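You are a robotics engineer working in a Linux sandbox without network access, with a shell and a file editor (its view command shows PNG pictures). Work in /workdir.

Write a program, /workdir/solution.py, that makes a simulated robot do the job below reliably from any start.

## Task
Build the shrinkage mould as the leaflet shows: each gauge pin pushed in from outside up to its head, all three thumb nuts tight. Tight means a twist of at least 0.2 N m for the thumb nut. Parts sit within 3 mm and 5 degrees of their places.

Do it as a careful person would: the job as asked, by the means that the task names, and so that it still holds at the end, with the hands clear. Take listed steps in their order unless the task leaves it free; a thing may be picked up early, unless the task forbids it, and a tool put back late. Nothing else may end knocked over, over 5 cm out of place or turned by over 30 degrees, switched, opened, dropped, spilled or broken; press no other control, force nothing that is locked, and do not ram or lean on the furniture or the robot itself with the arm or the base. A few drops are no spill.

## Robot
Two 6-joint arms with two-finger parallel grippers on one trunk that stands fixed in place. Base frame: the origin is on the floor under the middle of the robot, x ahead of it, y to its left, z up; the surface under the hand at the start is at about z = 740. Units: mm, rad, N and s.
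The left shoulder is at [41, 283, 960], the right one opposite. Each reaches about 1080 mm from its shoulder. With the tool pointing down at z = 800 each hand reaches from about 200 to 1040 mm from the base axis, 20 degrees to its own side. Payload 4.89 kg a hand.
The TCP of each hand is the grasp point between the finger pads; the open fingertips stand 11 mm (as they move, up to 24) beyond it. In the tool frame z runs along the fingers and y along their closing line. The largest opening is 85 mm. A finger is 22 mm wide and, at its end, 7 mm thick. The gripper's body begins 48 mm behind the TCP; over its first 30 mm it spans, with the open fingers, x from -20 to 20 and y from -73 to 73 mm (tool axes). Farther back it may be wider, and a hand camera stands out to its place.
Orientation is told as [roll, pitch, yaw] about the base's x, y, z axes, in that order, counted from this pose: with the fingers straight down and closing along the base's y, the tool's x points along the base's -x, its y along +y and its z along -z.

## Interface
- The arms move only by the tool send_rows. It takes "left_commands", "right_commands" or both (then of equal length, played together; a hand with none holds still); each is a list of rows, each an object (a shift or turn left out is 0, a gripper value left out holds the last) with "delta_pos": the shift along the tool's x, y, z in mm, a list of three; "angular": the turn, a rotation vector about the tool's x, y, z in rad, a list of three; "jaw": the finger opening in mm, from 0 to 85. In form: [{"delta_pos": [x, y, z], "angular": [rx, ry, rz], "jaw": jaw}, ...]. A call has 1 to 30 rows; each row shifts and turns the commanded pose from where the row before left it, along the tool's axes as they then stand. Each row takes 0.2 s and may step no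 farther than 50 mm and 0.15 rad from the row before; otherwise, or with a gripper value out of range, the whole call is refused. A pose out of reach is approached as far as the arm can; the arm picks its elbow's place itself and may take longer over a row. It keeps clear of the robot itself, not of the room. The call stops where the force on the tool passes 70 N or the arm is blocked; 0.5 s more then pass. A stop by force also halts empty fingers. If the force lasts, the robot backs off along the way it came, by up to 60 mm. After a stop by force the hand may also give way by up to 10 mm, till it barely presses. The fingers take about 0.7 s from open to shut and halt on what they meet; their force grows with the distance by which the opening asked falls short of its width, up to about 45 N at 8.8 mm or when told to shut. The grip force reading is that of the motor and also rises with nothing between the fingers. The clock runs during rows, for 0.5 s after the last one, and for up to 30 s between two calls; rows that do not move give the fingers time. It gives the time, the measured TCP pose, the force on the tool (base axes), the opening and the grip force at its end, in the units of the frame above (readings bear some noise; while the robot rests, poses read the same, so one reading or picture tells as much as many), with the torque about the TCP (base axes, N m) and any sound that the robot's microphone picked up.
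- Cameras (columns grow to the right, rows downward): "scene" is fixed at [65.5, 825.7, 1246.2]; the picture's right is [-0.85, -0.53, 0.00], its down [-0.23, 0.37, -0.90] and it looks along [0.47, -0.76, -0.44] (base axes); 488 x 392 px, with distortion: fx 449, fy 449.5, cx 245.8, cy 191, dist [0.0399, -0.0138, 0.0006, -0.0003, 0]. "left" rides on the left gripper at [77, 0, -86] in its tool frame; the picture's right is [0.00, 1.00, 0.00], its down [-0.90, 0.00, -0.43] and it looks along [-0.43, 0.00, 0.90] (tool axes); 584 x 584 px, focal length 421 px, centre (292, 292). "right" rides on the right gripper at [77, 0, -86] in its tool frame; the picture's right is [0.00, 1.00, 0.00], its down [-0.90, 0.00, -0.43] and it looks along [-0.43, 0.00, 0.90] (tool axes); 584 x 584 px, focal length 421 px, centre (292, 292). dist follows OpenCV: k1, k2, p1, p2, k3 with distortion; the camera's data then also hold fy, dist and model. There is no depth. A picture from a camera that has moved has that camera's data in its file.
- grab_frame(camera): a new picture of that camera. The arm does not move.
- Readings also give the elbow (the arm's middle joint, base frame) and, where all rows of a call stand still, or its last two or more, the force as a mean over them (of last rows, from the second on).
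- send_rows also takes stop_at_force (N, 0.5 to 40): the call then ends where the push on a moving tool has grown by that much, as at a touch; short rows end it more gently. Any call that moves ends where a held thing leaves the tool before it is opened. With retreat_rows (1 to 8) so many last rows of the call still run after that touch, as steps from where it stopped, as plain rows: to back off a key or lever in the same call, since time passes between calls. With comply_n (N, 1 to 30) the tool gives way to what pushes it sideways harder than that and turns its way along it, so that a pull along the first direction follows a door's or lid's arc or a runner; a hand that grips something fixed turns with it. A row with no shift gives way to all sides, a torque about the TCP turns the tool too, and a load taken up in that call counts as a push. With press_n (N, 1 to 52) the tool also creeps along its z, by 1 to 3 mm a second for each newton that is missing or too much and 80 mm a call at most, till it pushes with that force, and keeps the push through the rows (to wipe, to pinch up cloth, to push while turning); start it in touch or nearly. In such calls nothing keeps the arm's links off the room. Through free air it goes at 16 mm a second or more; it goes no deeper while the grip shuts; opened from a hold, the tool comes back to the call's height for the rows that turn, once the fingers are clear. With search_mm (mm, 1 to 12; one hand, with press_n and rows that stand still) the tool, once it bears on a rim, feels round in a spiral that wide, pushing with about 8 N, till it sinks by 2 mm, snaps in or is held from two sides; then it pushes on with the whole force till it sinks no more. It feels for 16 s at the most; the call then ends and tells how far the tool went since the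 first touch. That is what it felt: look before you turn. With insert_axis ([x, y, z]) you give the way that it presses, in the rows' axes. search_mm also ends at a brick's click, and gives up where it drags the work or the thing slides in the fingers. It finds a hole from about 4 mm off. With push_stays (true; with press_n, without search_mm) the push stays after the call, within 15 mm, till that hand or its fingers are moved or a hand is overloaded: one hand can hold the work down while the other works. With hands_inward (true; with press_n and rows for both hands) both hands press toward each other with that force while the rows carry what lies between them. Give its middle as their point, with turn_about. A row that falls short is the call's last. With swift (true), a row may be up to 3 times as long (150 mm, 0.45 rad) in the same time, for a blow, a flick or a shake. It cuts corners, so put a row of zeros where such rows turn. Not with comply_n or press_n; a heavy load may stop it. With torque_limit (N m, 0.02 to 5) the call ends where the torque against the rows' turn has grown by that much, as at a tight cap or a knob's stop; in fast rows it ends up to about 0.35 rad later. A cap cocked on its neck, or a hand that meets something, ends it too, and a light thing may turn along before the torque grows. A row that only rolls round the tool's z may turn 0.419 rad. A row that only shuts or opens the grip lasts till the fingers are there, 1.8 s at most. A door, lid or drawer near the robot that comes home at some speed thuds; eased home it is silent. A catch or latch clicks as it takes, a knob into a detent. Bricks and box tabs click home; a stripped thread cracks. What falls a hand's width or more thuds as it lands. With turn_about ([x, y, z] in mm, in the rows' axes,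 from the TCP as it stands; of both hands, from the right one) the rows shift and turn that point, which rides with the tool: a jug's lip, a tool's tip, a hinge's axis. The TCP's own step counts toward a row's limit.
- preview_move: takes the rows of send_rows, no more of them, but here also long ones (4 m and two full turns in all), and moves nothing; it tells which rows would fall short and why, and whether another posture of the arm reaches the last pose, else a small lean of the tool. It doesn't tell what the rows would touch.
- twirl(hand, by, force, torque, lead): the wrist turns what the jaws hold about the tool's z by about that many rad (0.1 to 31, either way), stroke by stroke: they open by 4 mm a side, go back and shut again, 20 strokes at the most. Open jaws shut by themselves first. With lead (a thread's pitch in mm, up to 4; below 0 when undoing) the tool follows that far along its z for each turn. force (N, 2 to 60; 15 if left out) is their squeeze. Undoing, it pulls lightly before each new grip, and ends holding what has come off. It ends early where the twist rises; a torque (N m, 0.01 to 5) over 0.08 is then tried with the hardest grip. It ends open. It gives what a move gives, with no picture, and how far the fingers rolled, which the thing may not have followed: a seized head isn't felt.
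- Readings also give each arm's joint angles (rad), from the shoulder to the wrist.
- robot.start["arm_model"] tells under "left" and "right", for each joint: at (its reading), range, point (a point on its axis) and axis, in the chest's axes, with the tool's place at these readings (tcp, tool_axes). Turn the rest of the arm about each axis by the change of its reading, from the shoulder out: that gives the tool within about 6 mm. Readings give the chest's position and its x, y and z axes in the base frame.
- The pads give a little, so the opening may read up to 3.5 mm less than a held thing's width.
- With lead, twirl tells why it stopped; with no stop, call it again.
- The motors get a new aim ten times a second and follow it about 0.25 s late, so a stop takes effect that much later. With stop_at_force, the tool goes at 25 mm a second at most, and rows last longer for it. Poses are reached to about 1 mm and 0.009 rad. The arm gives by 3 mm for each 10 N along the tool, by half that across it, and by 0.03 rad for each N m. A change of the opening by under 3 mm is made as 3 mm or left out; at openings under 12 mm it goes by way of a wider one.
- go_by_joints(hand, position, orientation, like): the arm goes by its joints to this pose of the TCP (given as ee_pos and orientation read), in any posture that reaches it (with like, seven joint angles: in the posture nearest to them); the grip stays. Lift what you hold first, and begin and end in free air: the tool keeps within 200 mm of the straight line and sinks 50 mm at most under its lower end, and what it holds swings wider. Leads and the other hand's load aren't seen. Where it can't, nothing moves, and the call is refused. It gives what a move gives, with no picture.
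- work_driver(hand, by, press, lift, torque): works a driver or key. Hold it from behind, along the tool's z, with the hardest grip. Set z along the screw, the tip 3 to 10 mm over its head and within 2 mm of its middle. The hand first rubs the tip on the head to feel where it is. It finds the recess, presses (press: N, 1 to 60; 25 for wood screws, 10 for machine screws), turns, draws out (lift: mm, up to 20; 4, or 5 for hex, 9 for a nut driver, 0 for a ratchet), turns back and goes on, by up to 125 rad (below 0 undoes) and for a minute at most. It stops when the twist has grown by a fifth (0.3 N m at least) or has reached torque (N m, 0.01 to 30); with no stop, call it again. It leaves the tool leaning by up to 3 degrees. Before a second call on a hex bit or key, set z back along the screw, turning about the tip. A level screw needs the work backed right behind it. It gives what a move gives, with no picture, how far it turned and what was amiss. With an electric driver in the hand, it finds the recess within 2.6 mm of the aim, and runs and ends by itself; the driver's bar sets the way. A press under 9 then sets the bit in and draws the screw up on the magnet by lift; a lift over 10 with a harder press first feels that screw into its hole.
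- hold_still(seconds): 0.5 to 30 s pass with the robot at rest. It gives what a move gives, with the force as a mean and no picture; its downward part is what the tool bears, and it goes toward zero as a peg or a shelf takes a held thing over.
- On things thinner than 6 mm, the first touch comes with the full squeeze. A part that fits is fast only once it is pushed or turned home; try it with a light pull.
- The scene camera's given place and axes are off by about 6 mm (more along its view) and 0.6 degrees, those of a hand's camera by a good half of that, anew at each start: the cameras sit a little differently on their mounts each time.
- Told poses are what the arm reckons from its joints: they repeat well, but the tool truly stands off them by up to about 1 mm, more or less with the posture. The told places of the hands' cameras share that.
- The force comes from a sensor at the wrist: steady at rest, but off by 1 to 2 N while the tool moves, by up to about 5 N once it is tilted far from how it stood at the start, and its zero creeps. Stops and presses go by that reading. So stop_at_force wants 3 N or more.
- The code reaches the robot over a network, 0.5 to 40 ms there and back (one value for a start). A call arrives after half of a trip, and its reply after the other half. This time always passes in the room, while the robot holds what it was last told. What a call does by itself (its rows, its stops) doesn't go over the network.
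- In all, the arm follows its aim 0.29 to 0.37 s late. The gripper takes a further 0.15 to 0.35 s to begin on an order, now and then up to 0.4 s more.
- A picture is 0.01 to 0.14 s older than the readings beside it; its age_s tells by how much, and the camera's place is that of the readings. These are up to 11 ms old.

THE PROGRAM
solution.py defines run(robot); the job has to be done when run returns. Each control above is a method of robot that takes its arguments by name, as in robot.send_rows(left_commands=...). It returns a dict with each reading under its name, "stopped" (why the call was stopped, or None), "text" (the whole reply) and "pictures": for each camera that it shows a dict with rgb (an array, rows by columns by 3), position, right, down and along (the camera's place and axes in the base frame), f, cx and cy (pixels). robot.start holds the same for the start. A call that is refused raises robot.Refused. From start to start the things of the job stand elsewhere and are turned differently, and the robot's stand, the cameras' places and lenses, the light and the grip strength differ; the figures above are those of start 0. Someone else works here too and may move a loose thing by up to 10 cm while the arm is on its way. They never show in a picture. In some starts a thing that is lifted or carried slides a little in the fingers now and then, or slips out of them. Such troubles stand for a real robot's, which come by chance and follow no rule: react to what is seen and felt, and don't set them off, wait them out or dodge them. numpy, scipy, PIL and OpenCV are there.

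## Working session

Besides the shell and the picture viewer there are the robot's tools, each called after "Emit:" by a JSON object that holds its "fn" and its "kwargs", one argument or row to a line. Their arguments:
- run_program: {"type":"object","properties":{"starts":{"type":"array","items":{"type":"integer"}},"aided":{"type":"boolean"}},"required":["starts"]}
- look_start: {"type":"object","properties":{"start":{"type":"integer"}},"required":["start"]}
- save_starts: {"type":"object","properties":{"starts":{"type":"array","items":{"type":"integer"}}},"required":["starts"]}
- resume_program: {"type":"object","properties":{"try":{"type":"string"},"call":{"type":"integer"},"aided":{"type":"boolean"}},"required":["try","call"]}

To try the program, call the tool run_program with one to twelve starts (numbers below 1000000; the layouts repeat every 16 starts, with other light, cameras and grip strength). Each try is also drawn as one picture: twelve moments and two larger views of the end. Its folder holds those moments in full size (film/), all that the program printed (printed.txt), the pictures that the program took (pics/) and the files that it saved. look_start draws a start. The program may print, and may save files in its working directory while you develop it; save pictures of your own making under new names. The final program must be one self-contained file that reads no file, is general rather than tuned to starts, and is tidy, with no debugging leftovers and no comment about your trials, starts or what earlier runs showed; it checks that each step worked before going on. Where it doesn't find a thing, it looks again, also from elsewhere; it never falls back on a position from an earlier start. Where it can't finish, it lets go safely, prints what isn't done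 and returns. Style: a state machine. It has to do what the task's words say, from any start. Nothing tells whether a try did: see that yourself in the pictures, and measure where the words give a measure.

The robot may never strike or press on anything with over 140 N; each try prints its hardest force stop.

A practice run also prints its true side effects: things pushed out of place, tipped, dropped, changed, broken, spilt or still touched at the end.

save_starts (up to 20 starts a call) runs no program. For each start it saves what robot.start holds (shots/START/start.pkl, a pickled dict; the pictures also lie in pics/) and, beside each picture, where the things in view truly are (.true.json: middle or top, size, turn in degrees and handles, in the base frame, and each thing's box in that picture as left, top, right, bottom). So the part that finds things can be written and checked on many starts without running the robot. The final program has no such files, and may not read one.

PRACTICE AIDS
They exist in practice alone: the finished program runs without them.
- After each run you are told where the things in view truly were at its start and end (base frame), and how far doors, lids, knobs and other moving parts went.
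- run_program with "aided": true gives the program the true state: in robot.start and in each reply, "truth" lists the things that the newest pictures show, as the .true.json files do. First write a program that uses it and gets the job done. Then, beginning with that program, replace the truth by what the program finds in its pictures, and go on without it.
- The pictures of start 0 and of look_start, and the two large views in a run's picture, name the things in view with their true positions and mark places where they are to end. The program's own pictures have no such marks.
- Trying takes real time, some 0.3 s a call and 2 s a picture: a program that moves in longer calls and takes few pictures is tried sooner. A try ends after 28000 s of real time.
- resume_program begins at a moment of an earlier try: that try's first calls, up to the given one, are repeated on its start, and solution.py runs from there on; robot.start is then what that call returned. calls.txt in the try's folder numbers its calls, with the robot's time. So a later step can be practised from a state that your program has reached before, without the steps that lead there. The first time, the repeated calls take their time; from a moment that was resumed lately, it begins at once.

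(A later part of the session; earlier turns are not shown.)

Emit:
{"fn": "run_program", "kwargs": {
  "starts": [27,28,29,46,31,32,42,37]
}}

```text
start 27: the program ran to its end; ended at 1930 s after 842 calls; force stops 0; side effects: none; picture: runs/011_start27/film.png
truly, at the start (base frame, mm): mould base middle [592.0, 67.0, 778.0], turned 87.0 degrees; mould wall middle [624.0, -240.0, 768.0], turned -90.0 degrees; mould wall middle [670.0, -240.0, 768.0], turned -90.0 degrees; mould wall middle [716.0, -240.0, 768.0], turned -90.0 degrees; mould wall middle [820.0, -77.0, 760.0], turned -94.0 degrees; end block middle [536.0, -180.0, 760.0], turned -66.0 degrees; gauge pin middle [435.0, 164.0, 748.0], turned 93.0 degrees; end block middle [534.0, -116.0, 760.0], turned -142.0 degrees; gauge pin middle [450.0, 255.0, 756.0], turned 61.0 degrees; end block middle [556.0, -379.0, 760.0], turned 135.0 degrees; gauge pin middle [424.0, 467.0, 748.0], turned 51.0 degrees; end block middle [458.0, -465.0, 760.0], turned 170.0 degrees; gauge pin middle [559.0, -253.0, 748.0], turned -11.0 degrees; end block middle [640.0, -423.0, 760.0], turned 135.0 degrees; gauge pin middle [433.0, -53.0, 748.0], turned 81.0 degrees; end block middle [691.0, -412.0, 760.0], turned -160.0 degrees
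truly, at the end (base frame, mm): mould base middle [592.0, 67.0, 778.0], turned 87.0 degrees; mould wall middle [667.0, 64.0, 776.0], turned -93.0 degrees; mould wall middle [617.0, 66.0, 776.0], turned -93.0 degrees; mould wall middle [517.0, 71.0, 776.0], turned -93.0 degrees; mould wall middle [567.0, 68.0, 776.0], turned -93.0 degrees; end block middle [538.0, -19.0, 776.0], turned -93.0 degrees; gauge pin middle [597.0, 157.0, 776.0], turned 87.0 degrees; end block middle [588.0, -21.0, 776.0], turned 87.0 degrees; gauge pin middle [646.0, 155.0, 776.0], turned 87.0 degrees; end block middle [637.0, -24.0, 776.0], turned 87.0 degrees; gauge pin middle [637.0, -26.0, 776.0], turned -93.0 degrees; end block middle [547.0, 158.0, 776.0], turned -93.0 degrees; gauge pin middle [588.0, -23.0, 776.0], turned -93.0 degrees; end block middle [646.0, 153.0, 776.0], turned -93.0 degrees; gauge pin middle [547.0, 160.0, 776.0], turned 88.0 degrees; end block middle [597.0, 156.0, 776.0], turned -93.0 degrees
seat: the block does not go down
pick: the fingers did not shut on the pin
tighten: the fingers did not shut on the nut's head
pick: the nut is not between the fingers as it should be
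The mould is built.

start 28: the program ran to its end; ended at 2026 s after 867 calls; force stops 0; side effects: none; picture: runs/011_start28/film.png
truly, at the start (base frame, mm): mould base middle [725.0, -50.0, 778.0], turned -90.0 degrees; mould wall middle [683.0, -461.0, 745.0], turned -89.0 degrees; mould wall middle [721.0, -195.0, 760.0], turned -178.0 degrees; mould wall middle [938.0, -334.0, 760.0], turned 85.0 degrees; mould wall middle [862.0, -340.0, 768.0], turned -90.0 degrees; end block middle [549.0, -31.0, 760.0], turned -101.0 degrees; gauge pin middle [761.0, 470.0, 748.0], turned 82.0 degrees; end block middle [626.0, -565.0, 760.0], turned 101.0 degrees; gauge pin middle [743.0, 374.0, 748.0], turned -102.0 degrees; end block middle [842.0, -493.0, 760.0], turned 44.0 degrees; gauge pin middle [533.0, 127.0, 756.0], turned 81.0 degrees; end block middle [631.0, -391.0, 760.0], turned -68.0 degrees; gauge pin middle [562.0, -150.0, 748.0], turned -92.0 degrees; end block middle [548.0, -577.0, 760.0], turned -70.0 degrees; gauge pin middle [613.0, -330.0, 748.0], turned 115.0 degrees; end block middle [551.0, -527.0, 760.0], turned -128.0 degrees
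truly, at the end (base frame, mm): mould base middle [725.0, -50.0, 778.0], turned -90.0 degrees; mould wall middle [750.0, -50.0, 776.0], turned -90.0 degrees; mould wall middle [650.0, -50.0, 776.0], turned 90.0 degrees; mould wall middle [801.0, -51.0, 776.0], turned 90.0 degrees; mould wall middle [700.0, -50.0, 776.0], turned 90.0 degrees; end block middle [676.0, 39.0, 776.0], turned 90.0 degrees; gauge pin middle [776.0, 40.0, 776.0], turned 90.0 degrees; end block middle [725.0, -139.0, 776.0], turned 90.0 degrees; gauge pin middle [725.0, 40.0, 776.0], turned 90.0 degrees; gauge pin middle [676.0, 41.0, 776.0], turned 90.0 degrees; end block middle [675.0, -139.0, 776.0], turned -90.0 degrees; end block middle [776.0, 38.0, 776.0], turned -90.0 degrees; end block middle [725.0, 38.0, 776.0], turned -90.0 degrees; filling frame middle [726.0, -50.0, 810.0], turned -90.0 degrees; thumb nut middle [615.0, 10.0, 820.0], turned 160.0 degrees; thumb nut middle [835.0, -50.0, 820.0], turned -136.0 degrees
pick: the wall slipped out of the fingers
seat: the block does not go down
inspect: the pin is not where it was
tighten: the fingers did not shut on the nut's head
tighten: the fingers did not shut on the nut's head
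tighten: the fingers did not shut on the nut's head
The mould is built.

start 29: the program ran to its end; ended at 1879 s after 786 calls; force stops 0; side effects: none; picture: runs/011_start29/film.png
truly, at the start (base frame, mm): mould base middle [675.0, -100.0, 778.0], turned -90.0 degrees; mould wall middle [674.0, -390.0, 768.0], turned -90.0 degrees; mould wall middle [903.0, -420.0, 760.0], turned -60.0 degrees; mould wall middle [766.0, -390.0, 768.0], turned -90.0 degrees; mould wall middle [812.0, -390.0, 768.0], turned -90.0 degrees; end block middle [757.0, -248.0, 760.0], turned -73.0 degrees; gauge pin middle [592.0, 49.0, 748.0], turned -8.0 degrees; end block middle [547.0, -527.0, 760.0], turned -55.0 degrees; gauge pin middle [629.0, 408.0, 748.0], turned 18.0 degrees; end block middle [723.0, -525.0, 760.0], turned -99.0 degrees; gauge pin middle [521.0, 40.0, 748.0], turned 177.0 degrees; end block middle [612.0, -460.0, 760.0], turned -64.0 degrees; gauge pin middle [471.0, -183.0, 748.0], turned -54.0 degrees; end block middle [599.0, -594.0, 760.0], turned -42.0 degrees; gauge pin middle [546.0, -364.0, 756.0], turned -116.0 degrees; end block middle [741.0, -588.0, 760.0], turned -61.0 degrees
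truly, at the end (base frame, mm): mould base middle [675.0, -100.0, 778.0], turned -90.0 degrees; mould wall middle [701.0, -100.0, 776.0], turned 90.0 degrees; mould wall middle [601.0, -100.0, 776.0], turned 90.0 degrees; mould wall middle [651.0, -100.0, 776.0], turned 90.0 degrees; mould wall middle [751.0, -100.0, 776.0], turned -90.0 degrees; end block middle [726.0, -189.0, 776.0], turned -90.0 degrees; gauge pin middle [726.0, -10.0, 776.0], turned 90.0 degrees; gauge pin middle [676.0, -10.0, 776.0], turned 90.0 degrees; end block middle [675.0, -189.0, 776.0], turned -90.0 degrees; end block middle [626.0, -189.0, 776.0], turned -90.0 degrees; gauge pin middle [626.0, -191.0, 776.0], turned -90.0 degrees; end block middle [676.0, -11.0, 776.0], turned -90.0 degrees; gauge pin middle [675.0, -191.0, 776.0], turned -90.0 degrees; end block middle [726.0, -11.0, 776.0], turned -90.0 degrees; gauge pin middle [725.0, -191.0, 776.0], turned -90.0 degrees; filling frame middle [676.0, -101.0, 810.0], turned -90.0 degrees
pick: the pin is not between the fingers as it should be
check: the nut is not seen in its place
tighten: the fingers did not shut on the nut's head
carry: the nut has slid in the fingers
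The mould is built.

start 46: the program ran to its end; ended at 2176 s after 951 calls; force stops 0; side effects: none; picture: runs/011_start46/film.png
truly, at the start (base frame, mm): mould base middle [790.0, 113.0, 778.0], turned 94.0 degrees; mould wall middle [722.0, -229.0, 768.0], turned -94.0 degrees; mould wall middle [768.0, -232.0, 768.0], turned -94.0 degrees; mould wall middle [813.0, -235.0, 768.0], turned -94.0 degrees; mould wall middle [852.0, -358.0, 767.0], turned 87.0 degrees; end block middle [647.0, -333.0, 760.0], turned 155.0 degrees; gauge pin middle [526.0, 389.0, 748.0], turned 89.0 degrees; end block middle [656.0, -63.0, 760.0], turned -42.0 degrees; gauge pin middle [588.0, 450.0, 756.0], turned 41.0 degrees; end block middle [1008.0, -181.0, 760.0], turned 131.0 degrees; gauge pin middle [524.0, 455.0, 750.0], turned 17.0 degrees; end block middle [661.0, -446.0, 760.0], turned -87.0 degrees; gauge pin middle [598.0, 9.0, 748.0], turned -83.0 degrees; end block middle [629.0, -244.0, 760.0], turned -9.0 degrees; gauge pin middle [644.0, -398.0, 748.0], turned -161.0 degrees; end block middle [788.0, -380.0, 760.0], turned -45.0 degrees
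truly, at the end (base frame, mm): mould base middle [790.0, 113.0, 778.0], turned 94.0 degrees; mould wall middle [765.0, 111.0, 776.0], turned -86.0 degrees; mould wall middle [815.0, 114.0, 776.0], turned 94.0 degrees; mould wall middle [864.0, 118.0, 776.0], turned -86.0 degrees; mould wall middle [714.0, 107.0, 776.0], turned 94.0 degrees; end block middle [734.0, 198.0, 776.0], turned 94.0 degrees; gauge pin middle [784.0, 203.0, 776.0], turned 95.0 degrees; end block middle [745.0, 21.0, 776.0], turned -86.0 degrees; gauge pin middle [734.0, 199.0, 776.0], turned 94.0 degrees; end block middle [834.0, 204.0, 776.0], turned 94.0 degrees; gauge pin middle [834.0, 206.0, 776.0], turned 94.0 degrees; end block middle [784.0, 201.0, 776.0], turned -86.0 degrees; end block middle [795.0, 24.0, 776.0], turned -86.0 degrees; end block middle [846.0, 27.0, 776.0], turned -86.0 degrees; gauge pin middle [745.0, 18.0, 776.0], turned -86.0 degrees; filling frame middle [790.0, 112.0, 810.0], turned 94.0 degrees
carry: the block can't be set in as it now sits in the fingers
check: the block is not seen in its place
pick: the fingers did not shut on the pin
pick: the fingers met something on their way to the pin
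pick: the fingers met something on their way to the pin
inspect: the pin is not where it was
tighten: the fingers did not shut on the nut's head
carry: the nut has slid in the fingers
The mould is built.

start 31: the program ran to its end; ended at 2907 s after 1275 calls; force stops 0; side effects: none; picture: runs/011_start31/film.png
truly, at the start (base frame, mm): mould base middle [643.0, -51.0, 778.0], turned -90.0 degrees; mould wall middle [567.0, -335.0, 760.0], turned -95.0 degrees; mould wall middle [657.0, -388.0, 768.0], turned -95.0 degrees; mould wall middle [737.0, -330.0, 768.0], turned -94.0 degrees; mould wall middle [767.0, -301.0, 768.0], turned -94.0 degrees; end block middle [807.0, -147.0, 760.0], turned 81.0 degrees; gauge pin middle [644.0, 435.0, 748.0], turned -93.0 degrees; end block middle [457.0, -31.0, 760.0], turned 137.0 degrees; gauge pin middle [510.0, 215.0, 748.0], turned 101.0 degrees; end block middle [579.0, -204.0, 760.0], turned -94.0 degrees; gauge pin middle [436.0, 174.0, 750.0], turned -172.0 degrees; end block middle [835.0, -365.0, 760.0], turned -1.0 degrees; gauge pin middle [449.0, -217.0, 748.0], turned -120.0 degrees; end block middle [537.0, -564.0, 760.0], turned -119.0 degrees; end block middle [473.0, -578.0, 760.0], turned -43.0 degrees; gauge pin middle [502.0, -312.0, 756.0], turned 77.0 degrees
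truly, at the end (base frame, mm): mould base middle [643.0, -51.0, 778.0], turned -90.0 degrees; mould wall middle [568.0, -51.0, 776.0], turned 90.0 degrees; mould wall middle [618.0, -51.0, 776.0], turned 90.0 degrees; mould wall middle [718.0, -51.0, 776.0], turned -90.0 degrees; mould wall middle [668.0, -51.0, 776.0], turned 90.0 degrees; end block middle [693.0, -139.0, 776.0], turned 90.0 degrees; gauge pin middle [643.0, 39.0, 776.0], turned 90.0 degrees; end block middle [593.0, 37.0, 776.0], turned 90.0 degrees; gauge pin middle [693.0, 40.0, 776.0], turned 91.0 degrees; end block middle [594.0, -140.0, 776.0], turned -90.0 degrees; gauge pin middle [593.0, 39.0, 776.0], turned 90.0 degrees; end block middle [644.0, -140.0, 776.0], turned -90.0 degrees; end block middle [643.0, 38.0, 776.0], turned -90.0 degrees; gauge pin middle [693.0, -141.0, 776.0], turned -90.0 degrees; end block middle [693.0, 38.0, 776.0], turned -90.0 degrees; filling frame middle [644.0, -52.0, 810.0], turned -90.0 degrees
tighten: the nut does not get tight
tighten: the nut does not get tight
tighten: the nut does not get tight
tighten: the nut does not get tight
tighten: the nut does not get tight
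The mould is built.

start 32: the program ran to its end; ended at 2090 s after 866 calls; force stops 0; side effects: none; picture: runs/011_start32/film.png
truly, at the start (base frame, mm): mould base middle [507.0, -3.0, 778.0], turned -172.0 degrees; mould wall middle [576.0, -309.0, 768.0], turned -94.0 degrees; mould wall middle [847.0, -343.0, 760.0], turned -29.0 degrees; mould wall middle [660.0, -308.0, 768.0], turned -88.0 degrees; mould wall middle [698.0, -301.0, 768.0], turned -94.0 degrees; end block middle [482.0, -211.0, 760.0], turned 148.0 degrees; gauge pin middle [805.0, 371.0, 748.0], turned -152.0 degrees; end block middle [688.0, 69.0, 760.0], turned -166.0 degrees; gauge pin middle [539.0, 380.0, 748.0], turned -115.0 degrees; end block middle [388.0, -506.0, 760.0], turned -177.0 degrees; gauge pin middle [504.0, 472.0, 748.0], turned 7.0 degrees; end block middle [569.0, -443.0, 760.0], turned 10.0 degrees; gauge pin middle [366.0, -195.0, 748.0], turned 69.0 degrees; end block middle [651.0, -486.0, 760.0], turned 72.0 degrees; gauge pin middle [444.0, -416.0, 761.0], turned 0.0 degrees; end block middle [465.0, -459.0, 760.0], turned 112.0 degrees
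truly, at the end (base frame, mm): mould base middle [507.0, -3.0, 778.0], turned -172.0 degrees; mould wall middle [517.0, -77.0, 776.0], turned -172.0 degrees; mould wall middle [511.0, -28.0, 776.0], turned -172.0 degrees; mould wall middle [504.0, 22.0, 776.0], turned -172.0 degrees; mould wall middle [496.0, 71.0, 776.0], turned -172.0 degrees; end block middle [426.0, -65.0, 776.0], turned 8.0 degrees; gauge pin middle [596.0, 9.0, 776.0], turned 8.0 degrees; end block middle [588.0, 59.0, 776.0], turned 8.0 degrees; gauge pin middle [411.0, 34.0, 776.0], turned -172.0 degrees; end block middle [412.0, 34.0, 776.0], turned -171.0 degrees; gauge pin middle [590.0, 59.0, 776.0], turned 8.0 degrees; end block middle [419.0, -16.0, 776.0], turned -172.0 degrees; gauge pin middle [425.0, -65.0, 776.0], turned -172.0 degrees; end block middle [602.0, -40.0, 776.0], turned -172.0 degrees; gauge pin middle [417.0, -16.0, 776.0], turned -172.0 degrees; end block middle [595.0, 9.0, 776.0], turned 8.0 degrees
inspect: the wall is not where it was
inspect: the wall is not where it was
pick: the fingers met something on their way to the wall
tighten: the fingers did not shut on the nut's head
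The mould is built.

start 42: the program ran to its end; ended at 2132 s after 914 calls; force stops 0; side effects: none; picture: runs/011_start42/film.png
truly, at the start (base frame, mm): mould base middle [638.0, -79.0, 778.0], turned -3.0 degrees; mould wall middle [641.0, -354.0, 768.0], turned 87.0 degrees; mould wall middle [670.0, -390.0, 768.0], turned -90.0 degrees; mould wall middle [725.0, -361.0, 768.0], turned -98.0 degrees; mould wall middle [877.0, -434.0, 760.0], turned -74.0 degrees; end block middle [556.0, -250.0, 760.0], turned 33.0 degrees; gauge pin middle [427.0, 132.0, 748.0], turned 88.0 degrees; end block middle [793.0, -147.0, 760.0], turned 17.0 degrees; gauge pin middle [664.0, 336.0, 748.0], turned -112.0 degrees; end block middle [451.0, -80.0, 760.0], turned 115.0 degrees; gauge pin middle [525.0, 410.0, 748.0], turned 17.0 degrees; end block middle [557.0, -512.0, 760.0], turned -62.0 degrees; gauge pin middle [488.0, -303.0, 756.0], turned 150.0 degrees; end block middle [711.0, -579.0, 760.0], turned -129.0 degrees; gauge pin middle [554.0, -420.0, 748.0], turned 170.0 degrees; end block middle [489.0, -552.0, 760.0], turned 96.0 degrees
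truly, at the end (base frame, mm): mould base middle [638.0, -79.0, 778.0], turned -3.0 degrees; mould wall middle [641.0, -4.0, 776.0], turned -3.0 degrees; mould wall middle [639.0, -54.0, 776.0], turned -3.0 degrees; mould wall middle [637.0, -104.0, 776.0], turned 177.0 degrees; mould wall middle [634.0, -154.0, 776.0], turned 177.0 degrees; end block middle [552.0, -24.0, 776.0], turned -3.0 degrees; gauge pin middle [728.0, -83.0, 776.0], turned -3.0 degrees; end block middle [724.0, -133.0, 776.0], turned -3.0 degrees; gauge pin middle [550.0, -24.0, 776.0], turned 177.0 degrees; end block middle [726.0, -84.0, 776.0], turned 177.0 degrees; end block middle [547.0, -125.0, 776.0], turned -3.0 degrees; gauge pin middle [548.0, -74.0, 776.0], turned 177.0 degrees; end block middle [729.0, -34.0, 776.0], turned 177.0 degrees; gauge pin middle [545.0, -125.0, 776.0], turned 177.0 degrees; end block middle [549.0, -74.0, 776.0], turned 177.0 degrees; gauge pin middle [725.0, -134.0, 776.0], turned -3.0 degrees
pick: the block slipped out of the fingers
carry: the block slipped out of the fingers
carry: the block slipped out of the fingers
inspect: the block is not where it was
pick: the fingers did not shut on the pin
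The mould is built.

start 37: the program ran to its end; ended at 2426 s after 1064 calls; force stops 0; side effects: none; picture: runs/011_start37/film.png
truly, at the start (base frame, mm): mould base middle [492.0, 17.0, 778.0], turned -88.0 degrees; mould wall middle [480.0, -246.0, 768.0], turned -96.0 degrees; mould wall middle [742.0, -344.0, 760.0], turned -94.0 degrees; mould wall middle [572.0, -256.0, 768.0], turned -96.0 degrees; mould wall middle [678.0, -151.0, 760.0], turned -85.0 degrees; end block middle [714.0, 44.0, 760.0], turned -5.0 degrees; gauge pin middle [616.0, 433.0, 748.0], turned 95.0 degrees; end block middle [731.0, -207.0, 760.0], turned -81.0 degrees; gauge pin middle [481.0, 400.0, 748.0], turned 85.0 degrees; end block middle [445.0, -435.0, 760.0], turned -54.0 degrees; gauge pin middle [423.0, 459.0, 748.0], turned -141.0 degrees; end block middle [504.0, -571.0, 760.0], turned 55.0 degrees; gauge pin middle [413.0, -176.0, 748.0], turned -46.0 degrees; end block middle [647.0, -490.0, 760.0], turned 120.0 degrees; gauge pin middle [323.0, -65.0, 748.0], turned 56.0 degrees; end block middle [519.0, -480.0, 760.0], turned -161.0 degrees
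truly, at the end (base frame, mm): mould base middle [492.0, 17.0, 778.0], turned -88.0 degrees; mould wall middle [417.0, 14.0, 776.0], turned 92.0 degrees; mould wall middle [567.0, 20.0, 776.0], turned -88.0 degrees; mould wall middle [467.0, 16.0, 776.0], turned 92.0 degrees; mould wall middle [517.0, 18.0, 776.0], turned 92.0 degrees; end block middle [538.0, 107.0, 776.0], turned -88.0 degrees; end block middle [545.0, -70.0, 776.0], turned -88.0 degrees; gauge pin middle [488.0, 107.0, 776.0], turned 92.0 degrees; end block middle [438.0, 104.0, 776.0], turned -88.0 degrees; gauge pin middle [438.0, 106.0, 776.0], turned 92.0 degrees; end block middle [488.0, 105.0, 776.0], turned -88.0 degrees; gauge pin middle [495.0, -73.0, 776.0], turned -87.0 degrees; end block middle [495.0, -72.0, 776.0], turned 92.0 degrees; gauge pin middle [446.0, -75.0, 776.0], turned -88.0 degrees; end block middle [445.0, -74.0, 776.0], turned -88.0 degrees; gauge pin middle [545.0, -72.0, 776.0], turned -87.0 degrees
carry: the pin has slid in the fingers
put_down: the pin slipped out of the fingers
pick: the fingers did not shut on the pin
check: the nut is not seen in its place
check: the nut is not seen in its place
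tighten: the fingers did not shut on the nut's head
check: the nut is not seen in its place
inspect: the nut is not where it was
Not done: 1 x nut
```

```bash
cd /workdir && cat > dev/log.sh <<'EOF'
#!/bin/bash
# log.sh RUNDIR [from-pattern] [width]: condensed log
grep -v "call {'stop_at.*changed by as much\|^\[\(choose\|inspect\|pick\|carry\|seat\|check\|start_pin\|push_home\)\|state at clock\|^   \(wall\|block\|base\|nut\|tray\|rack\|leaflet\|frame\|pin\) " $1/log.txt | awk -v p="${2:-MOVE}" '$0~p{f=1} f' | uniq | cut -c1-${3:-210} | sed 's/^   -> \(d[0-9]*\)_.*/@\1/' | awk '/^@/{t=$0;next} {print (t?t:"") $0; t=""}'
EOF
dev/log.sh runs/011_start27 "MOVE.*nut.*'nut'" 190 | head -150
```

```text
   MOVE left nut at [610. 305. 770.] -> ('nut', 2) cost 1.8 grip 0.0 open 42 held [ 0.  0. 13.] lean 0/0 cpu 109
@d083   seen 0.84 [-0.11  0.06  0.78] yaw 0.26 rise -89.0 z 30.8
   MOVE left nut at [610. 305. 770.] -> ('nut', 2) cost 1.5 grip 0.0 open 42 held [ 0.  0. 13.] lean 0/0 cpu 110
   width 26.8 [-0.2  0.   0.3] [ 0.28 -0.39  0.46]
   taken 0.4 0.35
@d084   brass -0.3 0.35
@d085   mould 0.62 [-0.64 -0.76  0.  ] 0.21
[start_nut]
   rest [-0.43 -0.05 -8.39] [0.1 0.3 0.7]
[tighten]
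   stroke 12 0.10 False [ 1.8  3.  -3. ] 0.06 0.02
   stroke 42 0.10 False [-0.8  6.7 -0.5] 0.03 0.01
   stroke 42 0.10 False [-5.4 14.7  2.1] 0.06 0.01
   stroke 42 0.10 False [ 1.4 19.   0.5] 0.03 0.01
   stroke 42 0.10 False [ 1.  26.3  0.6] 0.00 0.00
   call {'torque_limit': 0.1} stopped in row 21 (left hand): the torque grew by the amount asked; the commanded pose is now the measured one [-0.2  0.4 -0.4] 31.2
   stroke 42 0.10 True [-0.2  0.4 -0.4] 0.02 -0.01
   stroke 30 0.32 False [ 2.3  2.9 -0.9] -0.02 0.00
   call {'torque_limit': 0.1} stopped in row 19 (left hand): the held thing left the tool; the commanded pose is now the measured one [-2.2  1.6  0.6] 17.6
   stroke 42 0.10 True [-2.2  1.6  0.6] 0.02 0.01
tighten: the fingers did not shut on the nut's head
TROUBLE left [720.68 111.63 852.18] 21.2 1139.4
[recover]
[search]
   filled? ('nut', 0) 0.00 [0. 0. 0.] [0. 0. 0. 0. 0.]
   filled? ('nut', 1) 0.08 [-5.06 -0.33 -0.17] [0.06 0.08 0.07 0.11 0.08]
   filled? ('nut', 2) 0.90 [-4.78 -0.88  0.2 ] [0.85 0.9  0.9  0.9  0.34]
   found nut 0.90 [705.64 121.41 836.54] [-1.  0.  0.] yaw 88 [('nut', 2)]
@d086   MOVE left nut at [705. 121. 837.] -> ('nut', 2) cost 1.2 grip 0.0 open 42 held [ 0.  0. 13.] lean 0/0 cpu 114
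@d087   seen 0.67 [ 0.62  0.69 -0.03] yaw -180.01 rise -88.0 z 96.5
   MOVE left nut at [705. 121. 837.] -> ('nut', 2) cost 0.4 grip 0.0 open 42 held [ 0.  0. 13.] lean 0/0 cpu 114
   width 26.4 [0.4 0.4 0.2] [ 0.41 -0.03 -0.2 ]
   taken -0.5 0.36
@d088[tighten]
   stroke 34 0.10 False [ 3.1 -1.4 -0.3] 0.03 0.00
   stroke 42 0.10 False [ 1.6 -3.  -0.5] 0.04 0.00
   stroke 42 0.10 False [0.3 0.1 0. ] 0.04 0.01
   call {'torque_limit': 0.1} stopped in row 6 (left hand): the torque grew by the amount asked; the commanded pose is now the measured one [ 0.  -0.1 -0.2] 26.4
   stroke 42 0.10 True [ 0.  -0.1 -0.2] -0.04 0.00
   stroke 30 0.32 False [-0.4  0.7 -0.6] 0.14 -0.01
   call {'torque_limit': 0.32} stopped in row 6 (left hand): the torque grew by the amount asked; the commanded pose is now the measured one [-0.2  0.2 -0.3] 26.4
   stroke 30 0.32 True [-0.2  0.2 -0.3] -0.01 0.02
   tight 0.32 after 5.6 turns, clock 1276
   clock 1277
@d089   filled? ('nut', 2) 0.83 [-0.4   0.37  1.08] [0.75 0.83 0.14 0.14 0.24]
   MOVE left nut at [540. 577. 753.] -> [610. 305. 770.] cost 4.0 grip 1.5 open 42 held [ 0.  0. 18.] lean 34/52 cpu 117
@d090   seen 0.84 [ 0.6  -0.28  1.21] yaw -0.01 rise -6.7 z 14.6
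   MOVE left nut at [541. 577. 755.] -> [610. 305. 770.] cost 3.0 grip 1.5 open 42 held [ 0.  0. 18.] lean 31/52 cpu 118
   width 26.8 [-1.3 -0.3 -1.7] [-0.52 -0.36 -0.14]
   taken -1.3 0.28
@d091   brass 0.2 0.27
@d092[put_down]
   rest [-0.83  0.08 -1.02] [-2.4 -1.3 -1.7]
   MOVE left nut at [610. 305. 770.] -> ('nut', 0) cost 2.0 grip 0.0 open 42 held [ 0.  0. 13.] lean 0/0 cpu 118
@d093   seen 0.84 [1.31 0.55 1.15] yaw 0.02 rise -89.4 z 31.2
   MOVE left nut at [611. 306. 770.] -> ('nut', 0) cost 1.9 grip 0.0 open 42 held [ 0.  0. 13.] lean 0/0 cpu 119
   width 26.4 [-0.2  0.3  0.1] [-0.11 -0.66  0.34]
   taken 1.0 0.38
@d094   brass -0.2 0.36
@d095   mould 0.63 [ 0.46  0.59 -0.02] -0.15
[start_nut]
   rest [-0.03 -0.27 -8.69] [-0.1 -0.1  0.1]
[tighten]
   stroke 16 0.10 False [ 0.1  0.9 -3.7] 0.03 0.00
   stroke 42 0.10 False [1.6 2.7 0. ] 0.02 -0.03
   stroke 42 0.10 False [ 0.9  3.4 -0.4] 0.03 -0.01
   stroke 42 0.10 False [0.1 3.  0.1] 0.04 0.00
   stroke 42 0.10 False [ 1.3  1.7 -3.6] 0.03 0.00
   stroke 42 0.10 False [ 0.   1.2 -3.5] 0.04 0.01
   stroke 42 0.10 False [ 1.9  2.8 -2.6] 0.01 0.01
   call {'torque_limit': 0.1} stopped in row 12 (left hand): the torque grew by the amount asked; the commanded pose is now the measured one [ 0.3 -0.3 -0.6] 26.4
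   stroke 42 0.10 True [ 0.3 -0.3 -0.6] -0.03 0.00
   call {'torque_limit': 0.32} stopped in row 15 (left hand): the torque grew by the amount asked; the commanded pose is now the measured one [ 0.5  0.5 -0.1] 26.4
   stroke 30 0.32 True [ 0.5  0.5 -0.1] -0.12 0.01
   tight 0.32 after 7.9 turns, clock 1528
   clock 1529
@d096   filled? ('nut', 0) 0.85 [-1.04  0.51  0.84] [0.7  0.85 0.69 0.12 0.1 ]
   MOVE left nut at [773. 124. 755.] -> [685. 280. 770.] cost 6.4 grip 2.8 open 42 held [ 0.   0.  19.5] lean 12/70 cpu 121
@d097   seen 0.75 [-1.24  0.57  0.25] yaw -1.49 rise -5.4 z 15.3
   MOVE left nut at [772. 125. 755.] -> [685. 280. 770.] cost 9.0 grip 4.5 open 42 held [ 0.   0.  21.5] lean 15/70 cpu 124
   width 26.8 [ 0.1  0.3 -0.1] [-0.14  0.03 -0.05]
   taken -0.7 -0.01
@d098pick: the nut is not between the fingers as it should be
TROUBLE left [765.9  125.24 776.25] 35.2 1551.4
[recover]
[search]
   found nut 0.80 [772.53 121.26 754.11] [-0.11 -0.    0.99] yaw -3 []
@d099   MOVE left nut at [773. 121. 754.] -> [685. 280. 770.] cost 12.3 grip 4.5 open 42 held [ 0.   0.  21.5] lean 14/70 cpu 131
@d100   seen 0.78 [-1.01  0.26  0.41] yaw 0.22 rise -3.3 z 14.5
   MOVE left nut at [772. 122. 755.] -> [785. 105. 770.] cost 14.1 grip 9.6 open 42 held [-2.8 -0.  22.5] lean 26/70 cpu 140
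   width 26.8 [0.8 0.7 0.9] [-0.78 -0.42 -0.11]
   taken -0.8 0.26
@d101   brass -0.2 0.39
@d102[put_down]
   rest [ 0.47  1.49 -1.66] [-2.5 -2.8 -2.4]
   MOVE left nut at [785. 105. 770.] -> ('nut', 1) cost 1.6 grip 0.0 open 42 held [ 0.  0. 13.] lean 0/0 cpu 140
@d103   seen 0.85 [-1.33 -1.49 -0.19] yaw -179.95 rise -89.4 z 29.8
   MOVE left nut at [784. 104. 770.] -> ('nut', 1) cost 1.3 grip 0.0 open 42 held [ 0.  0. 13.] lean 0/0 cpu 141
   width 26.0 [ 0.3  0.2 -0.1] [-0.    0.72 -0.22]
   taken 0.6 0.34
@d104   brass -0.0 0.34
@d105   mould 0.64 [-0.55  0.78  0.01] -0.09
[start_nut]
   rest [-0.59 -0.03 -7.67] [0.2 0.6 0.7]
[tighten]
   stroke 35 0.10 False [ 3.2 -2.9 -2.4] 0.03 0.02
   stroke 42 0.10 False [ 3.3 -2.7 -0.3] 0.03 0.00
   stroke 42 0.10 False [ 4.4 -1.2 -1.1] 0.03 0.00
   stroke 42 0.10 False [ 4.  -1.  -0.1] 0.02 0.00
   stroke 42 0.10 False [-1.  -2.5 -0.3] 0.04 0.01
   stroke 42 0.10 False [ 3.8 -2.4 -1. ] 0.04 0.02
   call {'torque_limit': 0.1} stopped in row 3 (left hand): the torque grew by the amount asked; the commanded pose is now the measured one [ 1.   0.4 -0.8] 26.0
   stroke 42 0.10 True [ 1.   0.4 -0.8] -0.12 0.02
   call {'torque_limit': 0.32} stopped in row 7 (left hand): the torque grew by the amount asked; the commanded pose is now the measured one [ 0.1  0.7 -0.4] 26.4
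   stroke 30 0.32 True [ 0.1  0.7 -0.4] -0.13 0.01
   tight 0.32 after 7.4 turns, clock 1802
   clock 1803
@d106   filled? ('nut', 1) 0.94 [0.16 0.63 0.42] [0.94 0.94 0.3  0.13 0.15]
[review]
   mould 0.64 [ 0.26 -0.53  0.39] 0.06
@d107   filled? ('pin', 1) 0.75 [-1.34 -0.31 -0.05] [0.75 0.75 0.24 0.23 0.15]
   filled? ('pin', 2) 0.73 [-1.32 -1.01 -0.08] [0.73 0.72 0.25 0.23 0.13]
   filled? ('pin', 5) 0.72 [-0.51  1.12  0.04] [0.72 0.7  0.23 0.19 0.16]
   filled? ('pin', 4) 0.71 [0.06 0.59 0.05] [0.71 0.6  0.19 0.19 0.17]
   filled? ('pin', 3) 0.73 [-0.12  0.42  0.07] [0.73 0.29 0.2  0.19 0.17]
   filled? ('pin', 0) 0.77 [-1.14  0.28 -0.05] [0.77 0.77 0.23 0.22 0.16]
   filled? ('nut', 2) 0.82 [-1.08 -0.61 -0.14] [0.82 0.82 0.32 0.11 0.1 ]
   filled? ('nut', 0) 0.93 [-0.87  0.25 -0.17] [0.65 0.93 0.2  0.22 0.3 ]
   filled? ('nut', 1) 0.85 [-1.22 -0.23 -0.48] [0.84 0.85 0.74 0.09 0.07]
   MOVE left pin at [588. -40. 776.] -> ('pin', 1) cost 1.4 grip 0.5 open 0 held [-22.   -0.   19.1] lean 0/0 cpu 149
@d108   seen 0.65 [-0.14 -0.08  0.1 ] yaw 1.57 rise -1.2 z 36.2
   MOVE left pin at [588. -40. 776.] -> ('pin', 1) cost 0.8 grip 0.5 open 0 held [-22.    0.   19.1] lean 0/0 cpu 149
[push]
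   pushed 4.8 of 1.4 [ 0.6 -8.3  0. ]
   clock 1864
@d109   filled? ('pin', 1) 0.64 [-0.95 -0.57  0.01] [0.63 0.64 0.27 0.19 0.15]
   MOVE left pin at [538. -38. 776.] -> ('pin', 2) cost 0.9 grip 0.5 open 0 held [-22.   -0.   19.1] lean 0/0 cpu 149
@d110   seen 0.76 [ 1.22 -0.34  0.72] yaw -0.04 rise -4.9 z 36.9
   MOVE left pin at [538. -38. 776.] -> ('pin', 2) cost 0.9 grip 0.5 open 0 held [-22.    0.   19.1] lean 0/0 cpu 150
[push]
   pushed 5.0 of 1.6 [ 0.2 -7.7  0. ]
   clock 1880
@d111   filled? ('pin', 2) 0.61 [-1.09  0.03 -0.  ] [0.61 0.61 0.2  0.19 0.16]
[review]
   mould 0.64 [-0.11 -0.02  0.02] 0.07
@d112   filled? ('pin', 5) 0.68 [-0.46  1.04  0.07] [0.68 0.57 0.21 0.19 0.16]
   filled? ('pin', 4) 0.71 [0.   0.6  0.03] [0.71 0.64 0.19 0.19 0.16]
   filled? ('pin', 3) 0.71 [-0.16  0.06  0.01] [0.71 0.67 0.2  0.22 0.16]
   filled? ('pin', 0) 0.77 [-1.26  0.37 -0.05] [0.77 0.77 0.25 0.24 0.16]
   filled? ('nut', 2) 0.83 [-0.79 -0.79 -0.12] [0.83 0.83 0.26 0.11 0.09]
```

```bash
cd /workdir && ls runs/011_start27 | head -20; ls runs/011_start27 | wc -l; grep -n "" runs/011_start27/calls.txt | awk 'NR>=3' | grep -n " 10[3-9][0-9]\.\| 11[0-3][0-9]\." | head -50 | cut -c1-260
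```

```text
calls.txt
d001_inspect.jpg
d001_inspect.pkl
d002_carry.jpg
d002_carry.pkl
d003_check.jpg
d003_check.pkl
d004_inspect.jpg
d004_inspect.pkl
d005_carry.jpg
d005_carry.pkl
d006_carry.jpg
d006_carry.pkl
d007_check.jpg
d007_check.pkl
d008_inspect.jpg
d008_inspect.pkl
d009_carry.jpg
d009_carry.pkl
d010_check.jpg
264
513:515:515 1035.0 s send_rows
514:516:516 1038.1 s send_rows
515:517:517 1039.9 s send_rows
516:518:518 1046.6 s send_rows
517:519:519 1049.7 s send_rows
518:520:520 1051.9 s send_rows
519:521:521 1059.0 s send_rows
520:522:522 1062.2 s send_rows
521:523:523 1063.9 s send_rows
522:524:524 1070.6 s send_rows
523:525:525 1073.7 s send_rows
524:526:526 1075.5 s send_rows
525:527:527 1084.6 s send_rows
526:528:528 1087.7 s send_rows
527:529:529 1090.1 s send_rows
528:530:530 1096.8 s send_rows
529:531:531 1099.9 s send_rows
530:532:532 1102.1 s send_rows
531:533:533 1106.8 s send_rows
532:534:534 1108.1 s send_rows
533:535:535 1112.7 s send_rows
534:536:536 1114.4 s send_rows
535:537:537 1120.9 s send_rows
536:538:538 1122.2 s send_rows
537:539:539 1124.6 s send_rows
538:540:540 1126.1 s send_rows
539:541:541 1132.1 s send_rows
540:542:542 1133.4 s send_rows
541:543:543 1138.1 s send_rows
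542:544:544 1139.4 s send_rows
```

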